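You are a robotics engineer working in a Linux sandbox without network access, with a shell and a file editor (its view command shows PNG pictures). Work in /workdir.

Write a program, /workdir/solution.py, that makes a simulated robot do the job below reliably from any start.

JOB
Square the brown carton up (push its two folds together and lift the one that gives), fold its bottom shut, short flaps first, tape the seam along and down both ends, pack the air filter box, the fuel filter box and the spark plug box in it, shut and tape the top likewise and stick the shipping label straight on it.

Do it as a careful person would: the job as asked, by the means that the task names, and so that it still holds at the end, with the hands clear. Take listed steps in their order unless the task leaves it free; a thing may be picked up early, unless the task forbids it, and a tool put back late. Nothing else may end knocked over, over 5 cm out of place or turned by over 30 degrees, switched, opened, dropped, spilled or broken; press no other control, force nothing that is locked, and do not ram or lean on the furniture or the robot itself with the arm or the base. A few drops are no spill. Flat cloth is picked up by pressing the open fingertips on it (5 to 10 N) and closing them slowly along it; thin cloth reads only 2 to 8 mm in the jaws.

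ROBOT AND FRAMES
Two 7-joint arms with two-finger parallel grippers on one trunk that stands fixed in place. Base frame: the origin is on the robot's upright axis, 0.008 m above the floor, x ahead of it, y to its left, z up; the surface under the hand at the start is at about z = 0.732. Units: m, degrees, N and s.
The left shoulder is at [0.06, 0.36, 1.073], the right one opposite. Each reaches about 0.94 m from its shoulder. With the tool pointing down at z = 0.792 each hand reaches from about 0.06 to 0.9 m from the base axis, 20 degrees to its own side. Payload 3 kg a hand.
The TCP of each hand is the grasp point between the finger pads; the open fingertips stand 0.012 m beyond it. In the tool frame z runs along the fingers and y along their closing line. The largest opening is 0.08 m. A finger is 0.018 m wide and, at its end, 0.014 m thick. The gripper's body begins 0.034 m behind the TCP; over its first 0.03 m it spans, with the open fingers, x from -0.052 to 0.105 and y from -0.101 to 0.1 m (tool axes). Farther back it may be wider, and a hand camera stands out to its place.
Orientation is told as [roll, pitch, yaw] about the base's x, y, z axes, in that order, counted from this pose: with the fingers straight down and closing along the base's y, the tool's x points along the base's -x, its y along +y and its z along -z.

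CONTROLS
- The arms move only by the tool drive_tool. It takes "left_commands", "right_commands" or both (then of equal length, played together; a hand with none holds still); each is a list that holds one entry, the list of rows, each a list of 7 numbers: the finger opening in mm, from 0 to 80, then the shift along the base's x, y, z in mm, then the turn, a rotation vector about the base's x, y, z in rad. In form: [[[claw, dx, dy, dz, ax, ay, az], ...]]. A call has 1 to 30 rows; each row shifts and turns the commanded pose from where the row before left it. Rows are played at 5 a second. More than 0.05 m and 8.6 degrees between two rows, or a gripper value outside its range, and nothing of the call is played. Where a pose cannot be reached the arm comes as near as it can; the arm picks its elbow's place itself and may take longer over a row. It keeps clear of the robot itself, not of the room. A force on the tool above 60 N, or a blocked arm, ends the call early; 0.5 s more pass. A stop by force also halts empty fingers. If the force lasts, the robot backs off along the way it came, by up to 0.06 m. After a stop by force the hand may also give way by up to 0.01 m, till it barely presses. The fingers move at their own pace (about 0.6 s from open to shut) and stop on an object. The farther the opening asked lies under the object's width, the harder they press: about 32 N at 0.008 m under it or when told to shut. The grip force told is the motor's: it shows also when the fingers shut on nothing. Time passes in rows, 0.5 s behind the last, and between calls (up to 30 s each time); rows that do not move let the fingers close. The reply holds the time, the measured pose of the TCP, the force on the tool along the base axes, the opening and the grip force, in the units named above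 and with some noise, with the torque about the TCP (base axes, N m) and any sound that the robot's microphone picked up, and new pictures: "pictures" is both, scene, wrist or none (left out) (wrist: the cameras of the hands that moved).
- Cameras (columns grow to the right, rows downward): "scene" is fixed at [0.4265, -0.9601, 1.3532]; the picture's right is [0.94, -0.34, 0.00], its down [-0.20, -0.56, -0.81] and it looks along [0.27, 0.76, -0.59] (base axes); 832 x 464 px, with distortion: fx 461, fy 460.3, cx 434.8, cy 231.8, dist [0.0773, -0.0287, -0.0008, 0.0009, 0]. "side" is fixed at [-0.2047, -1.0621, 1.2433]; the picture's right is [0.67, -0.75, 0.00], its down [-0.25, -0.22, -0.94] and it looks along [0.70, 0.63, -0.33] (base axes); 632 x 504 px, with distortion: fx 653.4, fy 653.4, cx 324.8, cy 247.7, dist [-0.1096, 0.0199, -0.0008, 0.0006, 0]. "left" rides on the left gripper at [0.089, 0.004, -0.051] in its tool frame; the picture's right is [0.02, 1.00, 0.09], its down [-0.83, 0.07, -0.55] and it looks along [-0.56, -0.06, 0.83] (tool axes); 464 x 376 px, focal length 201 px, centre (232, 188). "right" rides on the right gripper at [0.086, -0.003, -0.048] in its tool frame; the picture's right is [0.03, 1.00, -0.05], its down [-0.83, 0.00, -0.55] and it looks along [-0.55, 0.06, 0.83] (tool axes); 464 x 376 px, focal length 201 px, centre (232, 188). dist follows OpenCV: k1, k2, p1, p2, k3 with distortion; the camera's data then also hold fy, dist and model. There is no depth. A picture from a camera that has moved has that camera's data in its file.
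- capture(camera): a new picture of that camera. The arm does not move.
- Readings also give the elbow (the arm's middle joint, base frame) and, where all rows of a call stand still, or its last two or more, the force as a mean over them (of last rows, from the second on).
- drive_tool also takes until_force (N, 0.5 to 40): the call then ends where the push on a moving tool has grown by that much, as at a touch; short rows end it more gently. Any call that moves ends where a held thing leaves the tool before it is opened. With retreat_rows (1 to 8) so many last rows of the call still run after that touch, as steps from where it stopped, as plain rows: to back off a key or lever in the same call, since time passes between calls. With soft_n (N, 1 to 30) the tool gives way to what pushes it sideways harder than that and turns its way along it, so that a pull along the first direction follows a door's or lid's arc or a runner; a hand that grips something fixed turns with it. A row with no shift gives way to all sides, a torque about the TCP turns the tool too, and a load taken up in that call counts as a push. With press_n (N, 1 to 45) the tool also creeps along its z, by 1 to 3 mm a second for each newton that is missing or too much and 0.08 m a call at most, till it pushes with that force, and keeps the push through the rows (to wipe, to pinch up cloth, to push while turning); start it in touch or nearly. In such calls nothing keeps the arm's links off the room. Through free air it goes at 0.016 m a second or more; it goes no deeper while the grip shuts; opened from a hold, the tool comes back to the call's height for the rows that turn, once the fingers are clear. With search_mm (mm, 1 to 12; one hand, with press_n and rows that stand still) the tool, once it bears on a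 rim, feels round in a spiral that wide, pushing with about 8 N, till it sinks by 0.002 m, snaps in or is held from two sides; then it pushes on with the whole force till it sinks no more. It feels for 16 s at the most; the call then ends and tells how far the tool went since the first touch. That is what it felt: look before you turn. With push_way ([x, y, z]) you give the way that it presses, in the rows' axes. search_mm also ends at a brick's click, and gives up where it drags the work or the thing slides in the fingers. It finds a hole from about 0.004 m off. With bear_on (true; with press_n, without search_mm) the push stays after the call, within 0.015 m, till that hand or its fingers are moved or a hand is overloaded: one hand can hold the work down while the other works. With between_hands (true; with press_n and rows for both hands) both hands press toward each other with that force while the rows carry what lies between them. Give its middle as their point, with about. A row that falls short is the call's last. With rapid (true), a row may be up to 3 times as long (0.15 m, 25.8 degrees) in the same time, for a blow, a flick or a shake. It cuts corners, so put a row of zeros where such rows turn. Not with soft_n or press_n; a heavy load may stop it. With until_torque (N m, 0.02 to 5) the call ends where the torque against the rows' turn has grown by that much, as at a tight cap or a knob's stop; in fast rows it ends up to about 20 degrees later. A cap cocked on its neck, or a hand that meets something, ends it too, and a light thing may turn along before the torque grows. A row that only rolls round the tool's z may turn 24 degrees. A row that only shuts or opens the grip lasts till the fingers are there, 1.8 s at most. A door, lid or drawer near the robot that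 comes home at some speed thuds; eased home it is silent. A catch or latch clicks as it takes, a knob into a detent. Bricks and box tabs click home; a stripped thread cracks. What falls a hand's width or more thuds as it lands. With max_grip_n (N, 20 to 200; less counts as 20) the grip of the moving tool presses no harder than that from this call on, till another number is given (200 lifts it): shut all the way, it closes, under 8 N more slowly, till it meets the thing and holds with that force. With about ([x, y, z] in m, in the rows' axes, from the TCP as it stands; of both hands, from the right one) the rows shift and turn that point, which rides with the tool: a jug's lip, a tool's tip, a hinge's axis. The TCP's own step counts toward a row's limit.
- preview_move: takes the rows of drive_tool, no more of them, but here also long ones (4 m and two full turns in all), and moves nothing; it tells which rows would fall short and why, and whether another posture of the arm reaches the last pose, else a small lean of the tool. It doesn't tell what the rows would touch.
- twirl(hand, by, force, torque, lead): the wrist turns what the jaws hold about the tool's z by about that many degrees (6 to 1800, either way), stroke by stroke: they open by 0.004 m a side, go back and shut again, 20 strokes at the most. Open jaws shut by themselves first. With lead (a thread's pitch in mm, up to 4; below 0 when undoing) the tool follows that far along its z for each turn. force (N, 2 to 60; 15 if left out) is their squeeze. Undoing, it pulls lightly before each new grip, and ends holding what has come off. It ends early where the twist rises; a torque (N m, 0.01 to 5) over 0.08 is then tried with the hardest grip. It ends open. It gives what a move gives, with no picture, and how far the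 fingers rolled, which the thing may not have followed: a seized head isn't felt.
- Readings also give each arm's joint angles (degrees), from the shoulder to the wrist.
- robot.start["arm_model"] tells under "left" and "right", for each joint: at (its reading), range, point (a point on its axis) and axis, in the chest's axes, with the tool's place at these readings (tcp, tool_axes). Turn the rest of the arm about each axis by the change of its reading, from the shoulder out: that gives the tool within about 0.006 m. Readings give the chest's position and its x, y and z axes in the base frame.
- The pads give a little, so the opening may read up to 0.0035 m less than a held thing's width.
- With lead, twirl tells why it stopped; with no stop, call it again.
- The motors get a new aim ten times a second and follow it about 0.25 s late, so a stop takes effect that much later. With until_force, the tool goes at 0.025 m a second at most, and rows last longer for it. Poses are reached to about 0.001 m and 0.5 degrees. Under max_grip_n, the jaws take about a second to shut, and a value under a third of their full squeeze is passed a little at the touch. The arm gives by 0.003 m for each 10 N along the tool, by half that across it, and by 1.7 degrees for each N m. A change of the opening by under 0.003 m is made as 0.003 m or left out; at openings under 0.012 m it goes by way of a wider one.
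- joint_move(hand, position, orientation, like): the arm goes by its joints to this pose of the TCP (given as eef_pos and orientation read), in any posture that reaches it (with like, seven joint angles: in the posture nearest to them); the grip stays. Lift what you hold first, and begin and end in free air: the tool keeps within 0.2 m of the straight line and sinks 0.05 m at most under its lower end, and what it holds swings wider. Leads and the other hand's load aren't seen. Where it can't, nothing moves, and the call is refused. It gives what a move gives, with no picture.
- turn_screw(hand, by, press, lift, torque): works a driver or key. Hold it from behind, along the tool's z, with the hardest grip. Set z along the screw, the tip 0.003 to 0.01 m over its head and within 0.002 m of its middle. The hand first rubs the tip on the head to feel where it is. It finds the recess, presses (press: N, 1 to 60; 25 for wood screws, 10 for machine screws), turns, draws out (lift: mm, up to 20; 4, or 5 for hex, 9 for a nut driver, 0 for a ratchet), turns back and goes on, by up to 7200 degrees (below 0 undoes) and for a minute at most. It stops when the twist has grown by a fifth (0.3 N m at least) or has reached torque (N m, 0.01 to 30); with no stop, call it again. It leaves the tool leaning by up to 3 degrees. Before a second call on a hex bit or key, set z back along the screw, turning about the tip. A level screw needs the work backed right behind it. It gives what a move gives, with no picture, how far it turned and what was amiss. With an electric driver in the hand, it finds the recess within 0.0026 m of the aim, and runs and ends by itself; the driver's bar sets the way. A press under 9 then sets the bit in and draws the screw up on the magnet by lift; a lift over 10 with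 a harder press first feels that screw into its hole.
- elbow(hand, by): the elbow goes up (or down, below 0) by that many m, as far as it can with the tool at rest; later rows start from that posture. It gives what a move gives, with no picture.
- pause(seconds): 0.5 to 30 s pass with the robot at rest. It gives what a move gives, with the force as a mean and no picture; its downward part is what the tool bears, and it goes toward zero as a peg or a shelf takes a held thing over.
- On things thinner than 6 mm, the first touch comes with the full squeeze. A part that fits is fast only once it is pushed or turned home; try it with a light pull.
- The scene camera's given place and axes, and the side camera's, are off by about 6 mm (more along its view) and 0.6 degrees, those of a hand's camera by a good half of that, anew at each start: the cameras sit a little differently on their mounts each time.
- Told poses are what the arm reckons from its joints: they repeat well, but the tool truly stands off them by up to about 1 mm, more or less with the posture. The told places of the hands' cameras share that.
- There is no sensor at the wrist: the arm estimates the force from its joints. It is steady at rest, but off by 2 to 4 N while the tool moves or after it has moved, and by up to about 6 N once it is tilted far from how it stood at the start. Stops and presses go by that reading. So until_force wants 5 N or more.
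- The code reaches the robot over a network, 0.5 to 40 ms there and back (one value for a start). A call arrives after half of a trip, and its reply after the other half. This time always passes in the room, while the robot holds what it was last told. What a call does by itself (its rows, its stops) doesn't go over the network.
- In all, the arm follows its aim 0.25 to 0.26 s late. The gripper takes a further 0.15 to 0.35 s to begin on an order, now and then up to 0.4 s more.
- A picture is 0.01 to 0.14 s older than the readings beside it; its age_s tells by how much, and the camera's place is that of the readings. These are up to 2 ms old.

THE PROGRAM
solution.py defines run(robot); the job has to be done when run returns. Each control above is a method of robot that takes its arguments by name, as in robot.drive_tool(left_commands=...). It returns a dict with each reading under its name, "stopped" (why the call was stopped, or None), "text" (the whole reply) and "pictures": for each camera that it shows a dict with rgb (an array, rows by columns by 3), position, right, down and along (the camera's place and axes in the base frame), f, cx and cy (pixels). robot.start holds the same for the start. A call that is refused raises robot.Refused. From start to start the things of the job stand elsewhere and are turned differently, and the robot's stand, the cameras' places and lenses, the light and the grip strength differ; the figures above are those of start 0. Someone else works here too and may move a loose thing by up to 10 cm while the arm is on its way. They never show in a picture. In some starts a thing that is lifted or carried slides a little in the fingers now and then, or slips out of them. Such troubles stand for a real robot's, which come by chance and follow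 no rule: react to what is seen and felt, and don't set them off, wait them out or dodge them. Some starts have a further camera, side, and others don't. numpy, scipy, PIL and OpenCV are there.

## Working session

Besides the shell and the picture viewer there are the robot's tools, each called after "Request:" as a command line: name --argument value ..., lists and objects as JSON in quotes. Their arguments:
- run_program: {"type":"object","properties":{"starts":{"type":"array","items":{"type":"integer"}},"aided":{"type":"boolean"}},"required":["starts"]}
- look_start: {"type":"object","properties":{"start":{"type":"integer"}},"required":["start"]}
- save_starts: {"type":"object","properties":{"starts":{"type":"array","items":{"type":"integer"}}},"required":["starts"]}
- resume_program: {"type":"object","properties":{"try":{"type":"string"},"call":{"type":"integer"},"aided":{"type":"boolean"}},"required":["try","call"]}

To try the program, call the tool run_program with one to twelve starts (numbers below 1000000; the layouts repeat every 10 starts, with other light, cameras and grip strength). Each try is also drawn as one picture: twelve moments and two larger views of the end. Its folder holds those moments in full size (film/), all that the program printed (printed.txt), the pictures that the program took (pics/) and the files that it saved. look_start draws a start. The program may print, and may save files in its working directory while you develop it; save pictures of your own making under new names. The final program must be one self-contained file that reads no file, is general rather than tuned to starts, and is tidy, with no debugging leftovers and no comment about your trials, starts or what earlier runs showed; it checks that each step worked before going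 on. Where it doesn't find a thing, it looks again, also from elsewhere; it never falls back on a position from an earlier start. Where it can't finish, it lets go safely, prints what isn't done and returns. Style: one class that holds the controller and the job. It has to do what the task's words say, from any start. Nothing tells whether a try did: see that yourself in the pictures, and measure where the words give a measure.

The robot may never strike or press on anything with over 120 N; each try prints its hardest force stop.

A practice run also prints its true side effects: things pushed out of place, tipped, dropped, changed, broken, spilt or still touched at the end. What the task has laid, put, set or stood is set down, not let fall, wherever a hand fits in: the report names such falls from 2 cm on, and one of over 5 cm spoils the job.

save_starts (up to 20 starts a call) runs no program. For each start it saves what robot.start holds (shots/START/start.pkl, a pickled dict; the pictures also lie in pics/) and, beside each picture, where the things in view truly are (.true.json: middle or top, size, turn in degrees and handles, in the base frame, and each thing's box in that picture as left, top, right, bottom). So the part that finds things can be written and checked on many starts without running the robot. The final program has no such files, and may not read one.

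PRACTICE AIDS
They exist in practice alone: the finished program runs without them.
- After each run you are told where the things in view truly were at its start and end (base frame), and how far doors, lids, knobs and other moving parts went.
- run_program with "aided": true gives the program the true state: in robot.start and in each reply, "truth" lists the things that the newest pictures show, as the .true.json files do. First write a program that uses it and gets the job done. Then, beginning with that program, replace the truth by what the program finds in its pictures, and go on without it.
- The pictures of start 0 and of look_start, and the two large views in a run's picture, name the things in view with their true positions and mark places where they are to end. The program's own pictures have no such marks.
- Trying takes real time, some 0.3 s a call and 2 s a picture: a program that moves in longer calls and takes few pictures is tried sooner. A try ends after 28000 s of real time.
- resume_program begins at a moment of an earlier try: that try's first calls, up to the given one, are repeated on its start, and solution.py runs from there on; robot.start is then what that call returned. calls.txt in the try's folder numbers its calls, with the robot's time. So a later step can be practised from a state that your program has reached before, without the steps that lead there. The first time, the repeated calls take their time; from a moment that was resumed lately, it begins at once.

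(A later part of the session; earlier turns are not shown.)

```bash
cd /workdir && ls && wc -l src/*.py && ls -d runs/* 2>/dev/null | tail -15
```

```text
__pycache__
build.sh
dev
gp.py
lg.sh
lg2.sh
mk.sh
mont.py
pics
rp.py
runs
shots
sm.sh
solution.py
src
start0
summ.py
tp.py
tw.py
   248 src/a_base.py
   210 src/b_paths.py
   322 src/c_vision.py
   188 src/d_control.py
   275 src/e_seeing.py
   165 src/f_planning.py
   198 src/g_handling.py
   507 src/h_job.py
  2113 total
runs/118_start116
runs/119_start116
runs/120_start116
runs/121_start115
runs/122_start118
runs/123_start120
runs/123_start121
runs/123_start122
runs/123_start123
runs/123_start124
runs/123_start125
runs/123_start126
runs/123_start127
runs/123_start128
runs/123_start129
```

```bash
cd /workdir && cat src/a_base.py src/b_paths.py
```

```text
"""Erects a flat carton, tapes its bottom, packs three boxes, tapes its top and labels it."""
import contextlib
import itertools

import cv2
import numpy as np
from scipy import ndimage, optimize
from scipy.spatial.transform import Rotation

X, Y, Z = np.eye(3)
LEVEL = np.array([1.0, 1.0, 0.0])
HANDS = ('left', 'right')
SIDE = {'left': 1, 'right': -1}
OTHER = {'left': 'right', 'right': 'left'}
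IMPOSSIBLE = 6  # the cost from which a planned grip isn't tried

# The robot. Spheres are (x, y, z, radius) in the frame of the right tool or forearm; the left ones mirror them.
TOOL_DOWN = np.diag([-1.0, 1.0, -1.0])
SHOULDER = {hand: np.array([0.06, 0.36 * SIDE[hand], 1.073]) for hand in HANDS}
UPPER_ARM, FOREARM, WRIST = np.array([[0.0825, 0, 0.316], [-0.0825, 0, 0.384], [-0.088, 0, 0.207]])
JOINT_LOW, JOINT_HIGH = np.radians([[-164, -99, -164, 26, -164, -33, -209], [164, 99, 164, 174, 164, 179, 119]])
TIP, TIP_HALF, TIP_THICK = 0.0117, 0.0087, 0.0125
STIFFNESS = 2500
HAND_SPHERES = np.array(
    [(0.002, y, z, 0.027) for y in (-0.078, -0.04, 0, 0.04, 0.078) for z in (-0.062, -0.095)]
    + [(-0.034, 0, -0.065, 0.024), (0.094, 0, -0.066, 0.02), (0.055, 0, -0.088, 0.012), (0, -0.055, -0.135, 0.03),
       (0, 0, -0.14, 0.046), (0, 0, -0.19, 0.048), (0, 0, -0.24, 0.05)])
FOREARM_SPHERES = np.array([(0, 0, 0, 0.056), (0, 0.085, 0, 0.05), (0, 0.085, -0.08, 0.04),
                            (0, 0.05, -0.17, 0.05), (0, 0, -0.25, 0.06), (0.08, 0, -0.38, 0.08)])

# The carton: inside length and width, flap depth, card thickness, and creases from the middle.
LENGTH, WIDTH, FLAP, CARD = 0.22, 0.15, 0.075, 0.0034
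LONG_CREASE, SHORT_CREASE = 0.0505, 0.047
END_WALL, SIDE_WALL = (LENGTH + CARD) / 2, (WIDTH + CARD) / 2
LID = LONG_CREASE + CARD / 2
ON_FLAPS, ON_SIDE, ON_END = LONG_CREASE + FLAP, WIDTH / 2 + CARD, LENGTH / 2 + CARD
TAPE_END, FLAT_ANGLE, QUARTER_TURN = 0.044, 2, 70

# The tape gun as it lies: from the table under the handle's middle, x toward the head and z up.
GUN_HEIGHT, ROLLER_RADIUS = 0.029, 0.012
TAPE_REACH = ON_END + ROLLER_RADIUS
GUN_ROLL, GUN_ROLLER = np.array([[0.1305, 0.0285, GUN_HEIGHT], [0.2342, -0.0328, GUN_HEIGHT]])
# The ways it can lie, by its handle's height, slope and roll: flat, on its edge, upside down and on its roll.
GUN_STANCES = (GUN_HEIGHT, 0, 0), (0.042, 0, 90), (0.026, 2, 180), (0.032, 22, -90)
UPSIDE_DOWN = 2

GOODS = {'spark plug box': np.array([0.085, 0.028, 0.028]),
         'air filter box': np.array([0.11, 0.055, 0.04]),
         'fuel filter box': np.array([0.07, 0.042, 0.04])}
THINGS = ('carton', 'gun', 'feeder', 'board', *GOODS)
STANCES = {'gun': (0, 1, 2, 3), 'spark plug box': (0, 2), 'air filter box': (0, 1, 2), 'fuel filter box': (0, 2)}
PACKING_LEAN, PACKING_OFFSET = 27, 0.015  # so leaning, and so far off the middle, a hand fits into the carton
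LABEL, FEEDER, LABEL_OVERHANG = np.array([0.114, 0.076, 0.0]), np.array([0.118, 0.12, 0.075]), 0.026


# ---------------------------------------------------------------- geometry
# A pose is (position, axes), a waypoint (position, axes, opening in mm), a box (middle, axes, half sizes).

def unit(v):
    return np.asarray(v, float) / np.linalg.norm(v, axis=-1, keepdims=True)


def cos(degrees):
    return np.cos(np.radians(degrees))


def sin(degrees):
    return np.sin(np.radians(degrees))


def turn(axis, degrees):
    return Rotation.from_rotvec(unit(axis) * np.radians(degrees)).as_matrix()


def rotvec(axes):
    return Rotation.from_matrix(axes).as_rotvec()


def heading(v):
    return np.degrees(np.arctan2(v[1], v[0]))


def wrap(degrees, about=0.0, period=360.0):
    return (degrees - about + period / 2) % period - period / 2 + about


def aim(z, x):
    """Axes with the given z, and with x as near to the given one as can be."""
    z = unit(z)
    x = unit(x - z * (x @ z))
    return np.column_stack([x, np.cross(z, x), z])


def within(frame, thing):
    """A pose, waypoint or box that is told in a frame, told outside of it."""
    return (frame[0] + frame[1] @ thing[0], frame[1] @ thing[1], *thing[2:])


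def inverse(pose):
    return -pose[1].T @ pose[0], pose[1].T


def placed(frame, paths):
    return {hand: [within(frame, point) for point in path] for hand, path in paths.items()}


def blend(a, b, share):
    swing = Rotation.from_rotvec(rotvec(b[1] @ a[1].T) * share).as_matrix()
    return (a[0] + (b[0] - a[0]) * share, swing @ a[1], *b[2:])


def apart(a, b):
    """How far two poses differ, a turn counted by the way that it gives at a hand's length."""
    return np.hypot(np.linalg.norm(a[0] - b[0]), 0.1 * np.linalg.norm(rotvec(a[1] @ b[1].T)))


def shifted(point, by):
    return (point[0] + by, *point[1:])


def opened(point, opening):
    return point[0], point[1], opening


def filled(box, radius=0.012):
    """Spheres that stand for a box."""
    middle, axes, half = box
    inner = np.maximum(np.asarray(half) - radius, 0)
    grid = np.array(list(itertools.product(*[np.linspace(-h, h, int(np.ceil(h / 0.02)) + 1) for h in inner])))
    return np.column_stack([middle + grid @ axes.T, np.full(len(grid), radius * 1.2)])


def placed_spheres(frame, spheres):
    return np.column_stack([frame[0] + spheres[:, :3] @ frame[1].T, spheres[:, 3]])


def distances(spheres, boxes):
    """The distance from each sphere to the nearest box."""
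    least = np.ones(np.shape(spheres)[:-1])
    for middle, axes, half in boxes:
        over = np.abs((spheres[..., :3] - middle) @ axes) - half
        distance = np.linalg.norm(np.maximum(over, 0), axis=-1) + np.minimum(over.max(-1), 0)
        least = np.minimum(least, distance - spheres[..., 3])
    return least


def clearance(spheres, boxes):
    return distances(spheres, boxes).min(initial=1)


def separation(spheres, others):
    """The least distance from each set of spheres to some other spheres."""
    spheres = spheres[..., None, :]
    return (np.linalg.norm(spheres[..., :3] - others[:, :3], axis=-1) - spheres[..., 3] - others[:, 3]).min((-1, -2))


# ---------------------------------------------------------------- kinematics

def joint_turn(angle, about):
    i, j = (about + 1) % 3, (about + 2) % 3
    axes = np.zeros(np.shape(angle) + (3, 3))
    axes[..., about, about] = 1
    axes[..., i, i] = axes[..., j, j] = np.cos(angle)
    axes[..., j, i] = np.sin(angle)
    axes[..., i, j] = -axes[..., j, i]
    return axes


def arm_frames(hand, joints):
    """The poses of the forearm, at the wrist, and of the tool."""
    q = np.moveaxis(joints * np.array([-SIDE[hand], 1] * 4)[:7], -1, 0)
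    upper = joint_turn(q[0], 2) @ joint_turn(q[1], 1) @ joint_turn(q[2], 2)
    lower = upper @ joint_turn(q[3], 1)
    wrist = SHOULDER[hand] + upper @ UPPER_ARM + lower @ FOREARM
    forearm = lower @ joint_turn(q[4], 2)
    bent = forearm @ joint_turn(q[5], 1)
    return (wrist, forearm), (wrist + bent @ WRIST, bent @ joint_turn(q[6], 2))


def arm_spheres(hand, joints, opening=80, load=()):
    """Spheres that stand for the forearm, the hand and its load, for each row of joints."""
    fingers = [(0, side * (opening / 2000 + y), z, r) for side in (-1, 1)
               for y, z, r in ((0.006, 0.002, 0.0095), (0.015, -0.022, 0.013))]
    parts, mirror = [], [1, -SIDE[hand], 1, 1]
    for (place, axes), spheres in zip(arm_frames(hand, joints), (FOREARM_SPHERES * mirror, np.array([*HAND_SPHERES * mirror, *load, *fingers]))):
        middles = place[:, None] + spheres[:, :3] @ axes.transpose(0, 2, 1)
        parts.append(np.dstack([middles, np.broadcast_to(spheres[:, 3], middles.shape[:2])]))
    return np.concatenate(parts, axis=1)


def postures(hand, path, count=110):
    """For each pose, postures that are sampled along the last joint, and their strain (infinite if void)."""
    sense = -SIDE[hand]
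    place = np.array([point[0] for point in path]) - SHOULDER[hand]
    q7 = np.tile(np.linspace(JOINT_LOW[6], JOINT_HIGH[6], count), 2)
    bent = np.array([point[1] for point in path])[:, None] @ joint_turn(-sense * q7, 2)
    reach = np.einsum('pnij,pi->pnj', bent, place) - WRIST
    a, b = np.linalg.norm(UPPER_ARM), np.linalg.norm(FOREARM)
    cos4 = ((reach ** 2).sum(-1) - a * a - b * b) / (2 * a * b)
    q4 = np.arccos(UPPER_ARM @ FOREARM / a / b) + np.arccos(np.clip(cos4, -1, 1))
    arm = joint_turn(-q4, 1) @ UPPER_ARM + FOREARM
    sin5 = -reach[..., 1] / arm[..., 0]
    q5 = np.arcsin(np.clip(sin5, -1, 1))
    q5[:, count:] = np.pi - q5[:, count:]
    q6 = np.arctan2(arm[..., 0] * np.cos(q5), arm[..., 2]) - np.arctan2(reach[..., 0], reach[..., 2])
    upper = bent @ joint_turn(-q6, 1) @ joint_turn(-q5, 2) @ joint_turn(-q4, 1)
    flip = np.where(upper[..., 0, 2] - upper[..., 2, 0] >= 0, 1, -1)
    joints = np.stack([sense * np.arctan2(flip * upper[..., 1, 2], flip * upper[..., 0, 2]),
                       flip * np.arccos(np.clip(upper[..., 2, 2], -1, 1)),
                       sense * np.arctan2(flip * upper[..., 2, 1], -flip * upper[..., 2, 0]),
                       q4, sense * q5, q6, np.broadcast_to(q7, q6.shape)], -1)
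    joints = wrap(joints, (JOINT_LOW + JOINT_HIGH) / 2, 2 * np.pi)
    margin = np.degrees(np.minimum(joints - JOINT_LOW, JOINT_HIGH - joints))
    strain = (np.maximum(1 - margin / 25, 0) ** 2).sum(-1) + 0.3 * upper[..., 2, 1] ** 2 + 0.02 * joints[..., 2] ** 2
    strain += 4 * np.maximum(0.2 - upper[..., 2, 2], 0)
    return joints, np.where((np.abs(cos4) < 1) & (np.abs(sin5) < 1) & (margin.min(-1) > 2), strain, np.inf)


def easiest(hand, path, count=110):
    """The easiest posture for each pose by itself, and its strain."""
    joints, strain = postures(hand, path, count)
    best = (np.arange(len(path)), strain.argmin(1))
    return joints[best], strain[best]


def within_reach(hand, pose):
    """The pose drawn toward the shoulder as far as reach asks."""
    choices = [shifted(pose, unit((SHOULDER[hand] - pose[0]) * LEVEL) * d) for d in np.arange(0, 0.14, 0.01)]
    joints, strain = easiest(hand, choices)
    return choices[np.argmax(np.isfinite(strain) & (joints[:, 3] > JOINT_LOW[3] + 0.2))]


def raised(hand, pose, level):
    return within_reach(hand, shifted(pose, (level - pose[0][2]) * Z)) if level > pose[0][2] else pose


def first_posture(hand, path, now, other_arm, inertia=0.01):
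    """The posture at the first pose that keeps off the other arm and from which the rest of the path follows easily."""
    joints, strain = postures(hand, path, 220)
    layers = [(q[np.isfinite(s)], s[np.isfinite(s)]) for q, s in zip(joints, strain)]
    if not len(layers[0][0]):
        raise RuntimeError(f'a place is out of reach of the {hand} hand')
    later, cost = None, 0
    for q, s in reversed([layer for layer in layers if len(layer[0])]):
        cost = s if later is None else s + (cost + 0.3 * ((q[:, None] - later) ** 2).sum(-1)).min(1)
        later = q
    near = np.maximum(0.12 - separation(arm_spheres(hand, later)[:, :len(FOREARM_SPHERES)], other_arm), 0)
    return later[np.argmin(cost + (near / 0.1) ** 2 + inertia * ((later - now) ** 2).sum(-1))]


# ---------------------------------------------------------------- hand poses
# They are told in the carton's frame: on the table under its middle, x along its length and z up.
# While it lies crosswise x points to the robot's right; once it stands lengthwise, away from the robot.

def at_fold(side, lean, x, z):
    """The fingertips' inner edge at a fold of the flat carton."""
    axes = aim(-cos(lean) * Z - side * sin(lean) * X, side * X)
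    return x * X + z * Z - axes @ [-TIP_HALF, 0, TIP], axes, 50


def at_lifted_fold(angle, inward, down, lean=0):
    return at_fold(1, lean, LENGTH / 2 + WIDTH * cos(angle) - inward, CARD + WIDTH * sin(angle) - down)


def raising_paths(start):
    """Both folds are pushed together and the right one is lifted from an angle till the walls stand upright."""
    edge = -LENGTH / 2
    left = [at_fold(-1, 9, edge - 0.006, 0.0045), at_fold(-1, 9, edge + 0.003, 0.0035)]
    if start < 6:
        fold = LENGTH / 2 + WIDTH
        left.append(at_fold(-1, 9, edge + 0.008, 0.0035))
        right = [at_fold(1, 15, fold + 0.006, 0.007), at_fold(1, 15, fold - 0.003, 0.007), at_fold(1, 15, fold - 0.008, 0.013)]
    else:
        right = [at_lifted_fold(start, inward, 0.003, np.clip(25 - start / 2, 0, 15)) for inward in (-0.01, 0.003)]
    for angle in (6, 9, 12, 16, *range(20, 91, 5)):
        if angle > start:
            left.append(at_fold(-1, 9 if angle <= 20 else 15, edge + np.interp(angle, (20, 25, 66, 90), (6, 3, 3, -23)) / 1000, 0.0035))
            right.append(at_lifted_fold(angle, np.interp(angle, (20, 25, 50, 55), (7, 4, 4, 2)) / 1000,
                                        np.interp(angle, (20, 55), (0.002, 0.007)), np.clip(25 - angle / 2, 0, 15)))
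    return {'left': left, 'right': right}


def clamping_paths(axis, half, stages, slope=9):
    """The hands face each other along an axis that points to the right one. Stages: (middle, roll, gap)."""
    paths = {}
    for hand in HANDS:
        out = -SIDE[hand] * axis
        paths[hand] = []
        for middle, roll, gap in stages:
            axes = turn(axis, roll) @ aim(-cos(slope) * out - sin(slope) * Z, Z)
            paths[hand].append((middle + out * (half + gap) - axes @ [TIP_HALF, 0, TIP], axes, 60))
    return paths


def pinching_paths(middle, angles, rise, opening):
    """Each hand has the free edge of a long flap between its fingers. The flaps stand upright or are bent outward."""
    paths = {}
    for hand, angle, lean in zip(('right', 'left'), angles, (-5, 20)):
        out = SIDE[hand] * Y
        span = cos(angle) * Z - sin(angle) * out
        x, lean, camera = (-SIDE[hand] * 0.07, lean, -SIDE[hand]) if max(angles) > -30 else (-0.03, 20, -1)
        edge = x * X + SIDE_WALL * out + (middle + LONG_CREASE) * Z + (FLAP - 0.012 + rise) * span
        paths[hand] = [(edge, aim(sin(lean) * X - cos(lean) * span, camera * X), opening)]
    return paths


def long_flap_paths(middle, stages):
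    """The inner fingertips at (outward, up, lean) from the creases of the long flaps."""
    paths = {hand: [] for hand in HANDS}
    for hand, (outward, up, lean) in itertools.product(HANDS, stages):
        out = SIDE[hand] * Y
        axes = aim(-cos(lean) * Z - sin(lean) * out, -X)
        tip = out * (SIDE_WALL + outward) + (middle + LONG_CREASE + up) * Z
        paths[hand].append((tip - TIP * axes[:, 2] + 0.04 * (cos(lean) * out - sin(lean) * Z), axes, 80))
    return paths


def pulling_out(angle, radius=0.05):
    return radius * sin(angle) - CARD / 2 * cos(angle), radius * cos(angle) + CARD / 2 * sin(angle), 20


def pushing_in(angle):
    lean = np.interp(angle, (20, 70), (45, 28))
    behind = TIP_THICK if angle < 90 - lean else 0
    radius = np.interp(angle, (-20, 10), (0.052, 0.04)) + behind
    return (CARD / 2 * cos(angle) - radius * sin(angle) + behind * cos(lean),
            CARD / 2 * sin(angle) + radius * cos(angle) - behind * sin(lean), lean)


def short_flap_paths(middle, stages):
    """Both fingertips of each hand on a short flap. Stages: (its angle, distance from its crease, gap)."""
    paths = {hand: [] for hand in HANDS}
    for (hand, leans), (angle, radius, gap) in itertools.product((('left', (25, 35, 20)), ('right', (-8, 5, 10))), stages):
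        out, lean = -SIDE[hand] * X, np.interp(angle, (0, 100, 160), leans)
        axes = aim(-cos(lean) * Z - sin(lean) * out, out)
        along, off = cos(angle) * Z - sin(angle) * out, cos(angle) * out + sin(angle) * Z
        touch = END_WALL * out + (middle + SHORT_CREASE) * Z + radius * along + (CARD / 2 + gap) * off
        edge = TIP_HALF * np.clip((angle + lean - 90) / 15, -1, 1)
        paths[hand].append((touch - axes @ [edge, 0, TIP], axes, 30))
    return paths


def on_lid(middle, x, y, rise, lean=0, opening=80):
    """The fingertips on the shut flaps; a leaning hand comes from the left."""
    axes = aim(-cos(lean) * Z - sin(lean) * Y, -Y if lean else -X)
    return np.array([x, y, middle + LID + TIP * cos(lean) + TIP_HALF * sin(lean) + rise]), axes, opening


def gun_at(middle, x, rise, slope):
    """The gun's pose with its roller at x and so far over the lid, its handle sloping up toward the robot."""
    axes = aim(-Y, cos(slope) * X - sin(slope) * Z)
    return x * X + (middle + LID + rise) * Z - axes @ GUN_ROLLER, axes


def gun_lying(height, slope, roll=0):
    """The gun's pose, from the table under the handle's middle."""
    axes = turn(Y, -slope) @ turn(X, roll)
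    return height * Z - GUN_HEIGHT * axes[:, 2], axes


def gun_grip(lean=8, tilt=0, way=-1):
    """The tool's pose on the handle, in the gun's frame; near the head its weight turns it least in the fingers."""
    return 0.052 * X + GUN_HEIGHT * Z, turn(X, tilt) @ aim(sin(lean) * X - cos(lean) * Z, way * X), 60 - abs(tilt) / 2


def flipping_path(end=-0.04, length=0.292):
    """The upturned gun is lifted by its handle's end till it hangs, swung through under the hand, and laid on its other side."""
    stages = [(0, GUN_STANCES[UPSIDE_DOWN][0], 8), *[(0, length + 0.03, lean) for lean in (8, 75, 0)]]
    stages += [(length * sin(angle), length * cos(angle), 0) for angle in np.linspace(0, 84, 8)]
    return [((end + x) * X + z * Z, gun_grip(lean)[1], 0) for x, z, lean in stages]


def box_grip(size, way, lean=PACKING_LEAN, along=0):
    """The tool's pose on a box, in the frame at the middle of its base; the camera is toward way * x.

    It is as near to the middle as the room in the carton allows, lest the box swing in the fingers.
    """
    along, depth = max(along, size[0] / 2 + PACKING_OFFSET - WIDTH / 2 + 0.006), 0.012 if lean < 40 else 0.004
    return (way * along * X + max(size[2] - depth, 0.024) * Z,
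            aim(way * sin(lean) * X - cos(lean) * Z, way * X), min(1000 * size[1] + 22, 80))


def pressing(point, yaw, lean, opening):
    """The fingertips' lower edge on a point."""
    axes = turn(Z, yaw) @ aim(sin(lean) * X - cos(lean) * Z, X)
    return point - axes @ [-TIP_HALF * np.sign(lean), 0, TIP], axes, opening


def box_presses(box, way):
    """The ways to draw a box along by its top, as (hand, waypoint, reluctance); it is pressed toward its rear, lest it roll."""
    x, y, z = box[2]
    return [(hand, pressing(np.array([end * (x - 0.014), -way[1] * (y - 0.01), 2 * z]), yaw, lean, 0), lean / 100 + abs(end) / 5)
            for hand in HANDS for end in (0, -1, 1) for yaw in range(0, 360, 15) for lean in (0, 20, 32)]


def box_pushes(box, way, opening=0):
    """The ways to push a box from behind, square to one of its sides: with both fingers, or with one of the open jaws round it."""
    if np.abs(way).max() < 0.99:
        return []
    rear, height, jaws = ((box[0] - way * box[2]) * LEVEL, turn(Z, heading(way))), 2 * box[2][2], 2 * np.abs(way) @ box[2] + 0.024
    pushes = [(pressing(-0.021 * X + (height / 2 - 0.003) * Z, yaw, lean, opening), lean / 100)
              for yaw in range(0, 360, 180 if opening else 15) for lean in (0, 20, 32, 42)]
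    for tilt in (0, np.degrees(np.arctan2(height - 0.015, jaws + TIP_THICK))) if jaws < 0.08 else ():
        pushes += [(within((-0.011 * X + (height - 0.012) * Z, turn(Z, skew) @ turn(Y, tilt)), pressing(jaws / 2 * X, yaw, lean, 1000 * jaws)),
                    (lean + tilt + abs(skew)) / 100) for skew in (-15, 0, 15) for yaw in (-90, 90) for lean in (0, 20, 32, 42)]
    return [(hand, within(rear, push), reluctance) for hand in HANDS for push, reluctance in pushes]


def gun_presses(stance):
    """The ways to draw the gun along: by its roll, or else by its handle."""
    roll = within(gun_lying(*GUN_STANCES[stance]), (GUN_ROLL, np.eye(3)))[0] + (0.054 if stance % 2 else GUN_HEIGHT) * Z
    handle = -0.03 * X + (GUN_STANCES[stance][0] + 0.005) * Z
    return [('right', pressing(top, yaw, lean, opening), lean / 100 + reluctance) for top, opening, reluctance in ((roll, 20, 0), (handle, 0, 1))
            for yaw in range(0, 360, 15) for lean in (0, 20, 32)]


def settled(grip, tilt=0):
    """A grip once the thing has turned square to the jaws, and with the hand tilted from there."""
    closing = grip[1][:, 1] * np.sign(grip[1][1, 1])
    return grip[0], turn(X, tilt) @ Rotation.from_quat([*np.cross(closing, Y), 1 + closing[1]]).as_matrix() @ grip[1], grip[2]


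def label_grip(x, rise, pitch, opening, way):
    """The tool points along x and down, and its fingers close on the label's faces."""
    return x * X + rise * Z, aim(cos(pitch) * X - sin(pitch) * Z, way * Y), opening


def peeling_path(way):
    """In the label's frame: one finger goes under its free end, and it is lifted off its feeder."""
    edge = -LABEL[0] / 2
    return [label_grip(edge + x, FEEDER[2] + rise, 32, opening, way)
            for x, rise, opening in ((-0.03, 0.08, 46), (-0.02, 0.02, 46), (0.01, 0.02, 46), (0.01, 0.02, 0), (0.015, 0.06, 0), (0.015, 0.13, 0))]


def laying_path(way):
    """From the label's place on the lid: its hanging end comes down first and is laid flat."""
    return [label_grip(x, rise, 40, 0, way) for x, rise in ((-0.018, 0.13), (-0.018, 0.08), (-0.037, 0.055), (-0.047, 0.035))]


def pinning_grips(hand):
    """From the label's place on the lid: the ways to set the shut fingertips on its far end, from the hand's own side."""
    return [(hand, pressing(0.04 * X, -SIDE[hand] * yaw, lean, 0), lean / 200) for yaw in range(60, 181, 15) for lean in (0, 20, 32)]


def packing_poses(name, hand, base):
    """The poses of a box on its way down, for a hand that has its camera toward the box's x.

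    The boxes lie crosswise and keep clear of the short flaps' swing: the slim one beside a stack of the others.
    """
    if name == 'spark plug box':
        stages = [(0.103 * sin(tilt), base + 0.03 + tilt / 1200, tilt) for tilt in range(0, -29, -7)]
    else:
        stages = [(0.008, base + rise, 0) for rise in (0.04, 0)]
    return [(x * X + z * Z, turn(Y, -tilt) @ turn(Z, -90 * SIDE[hand])) for x, z, tilt in [(0, 0.18, 0), *stages]]


def joined(*many):
    return {hand: [point for paths in many for point in paths.get(hand, ())] for hand in HANDS}
```

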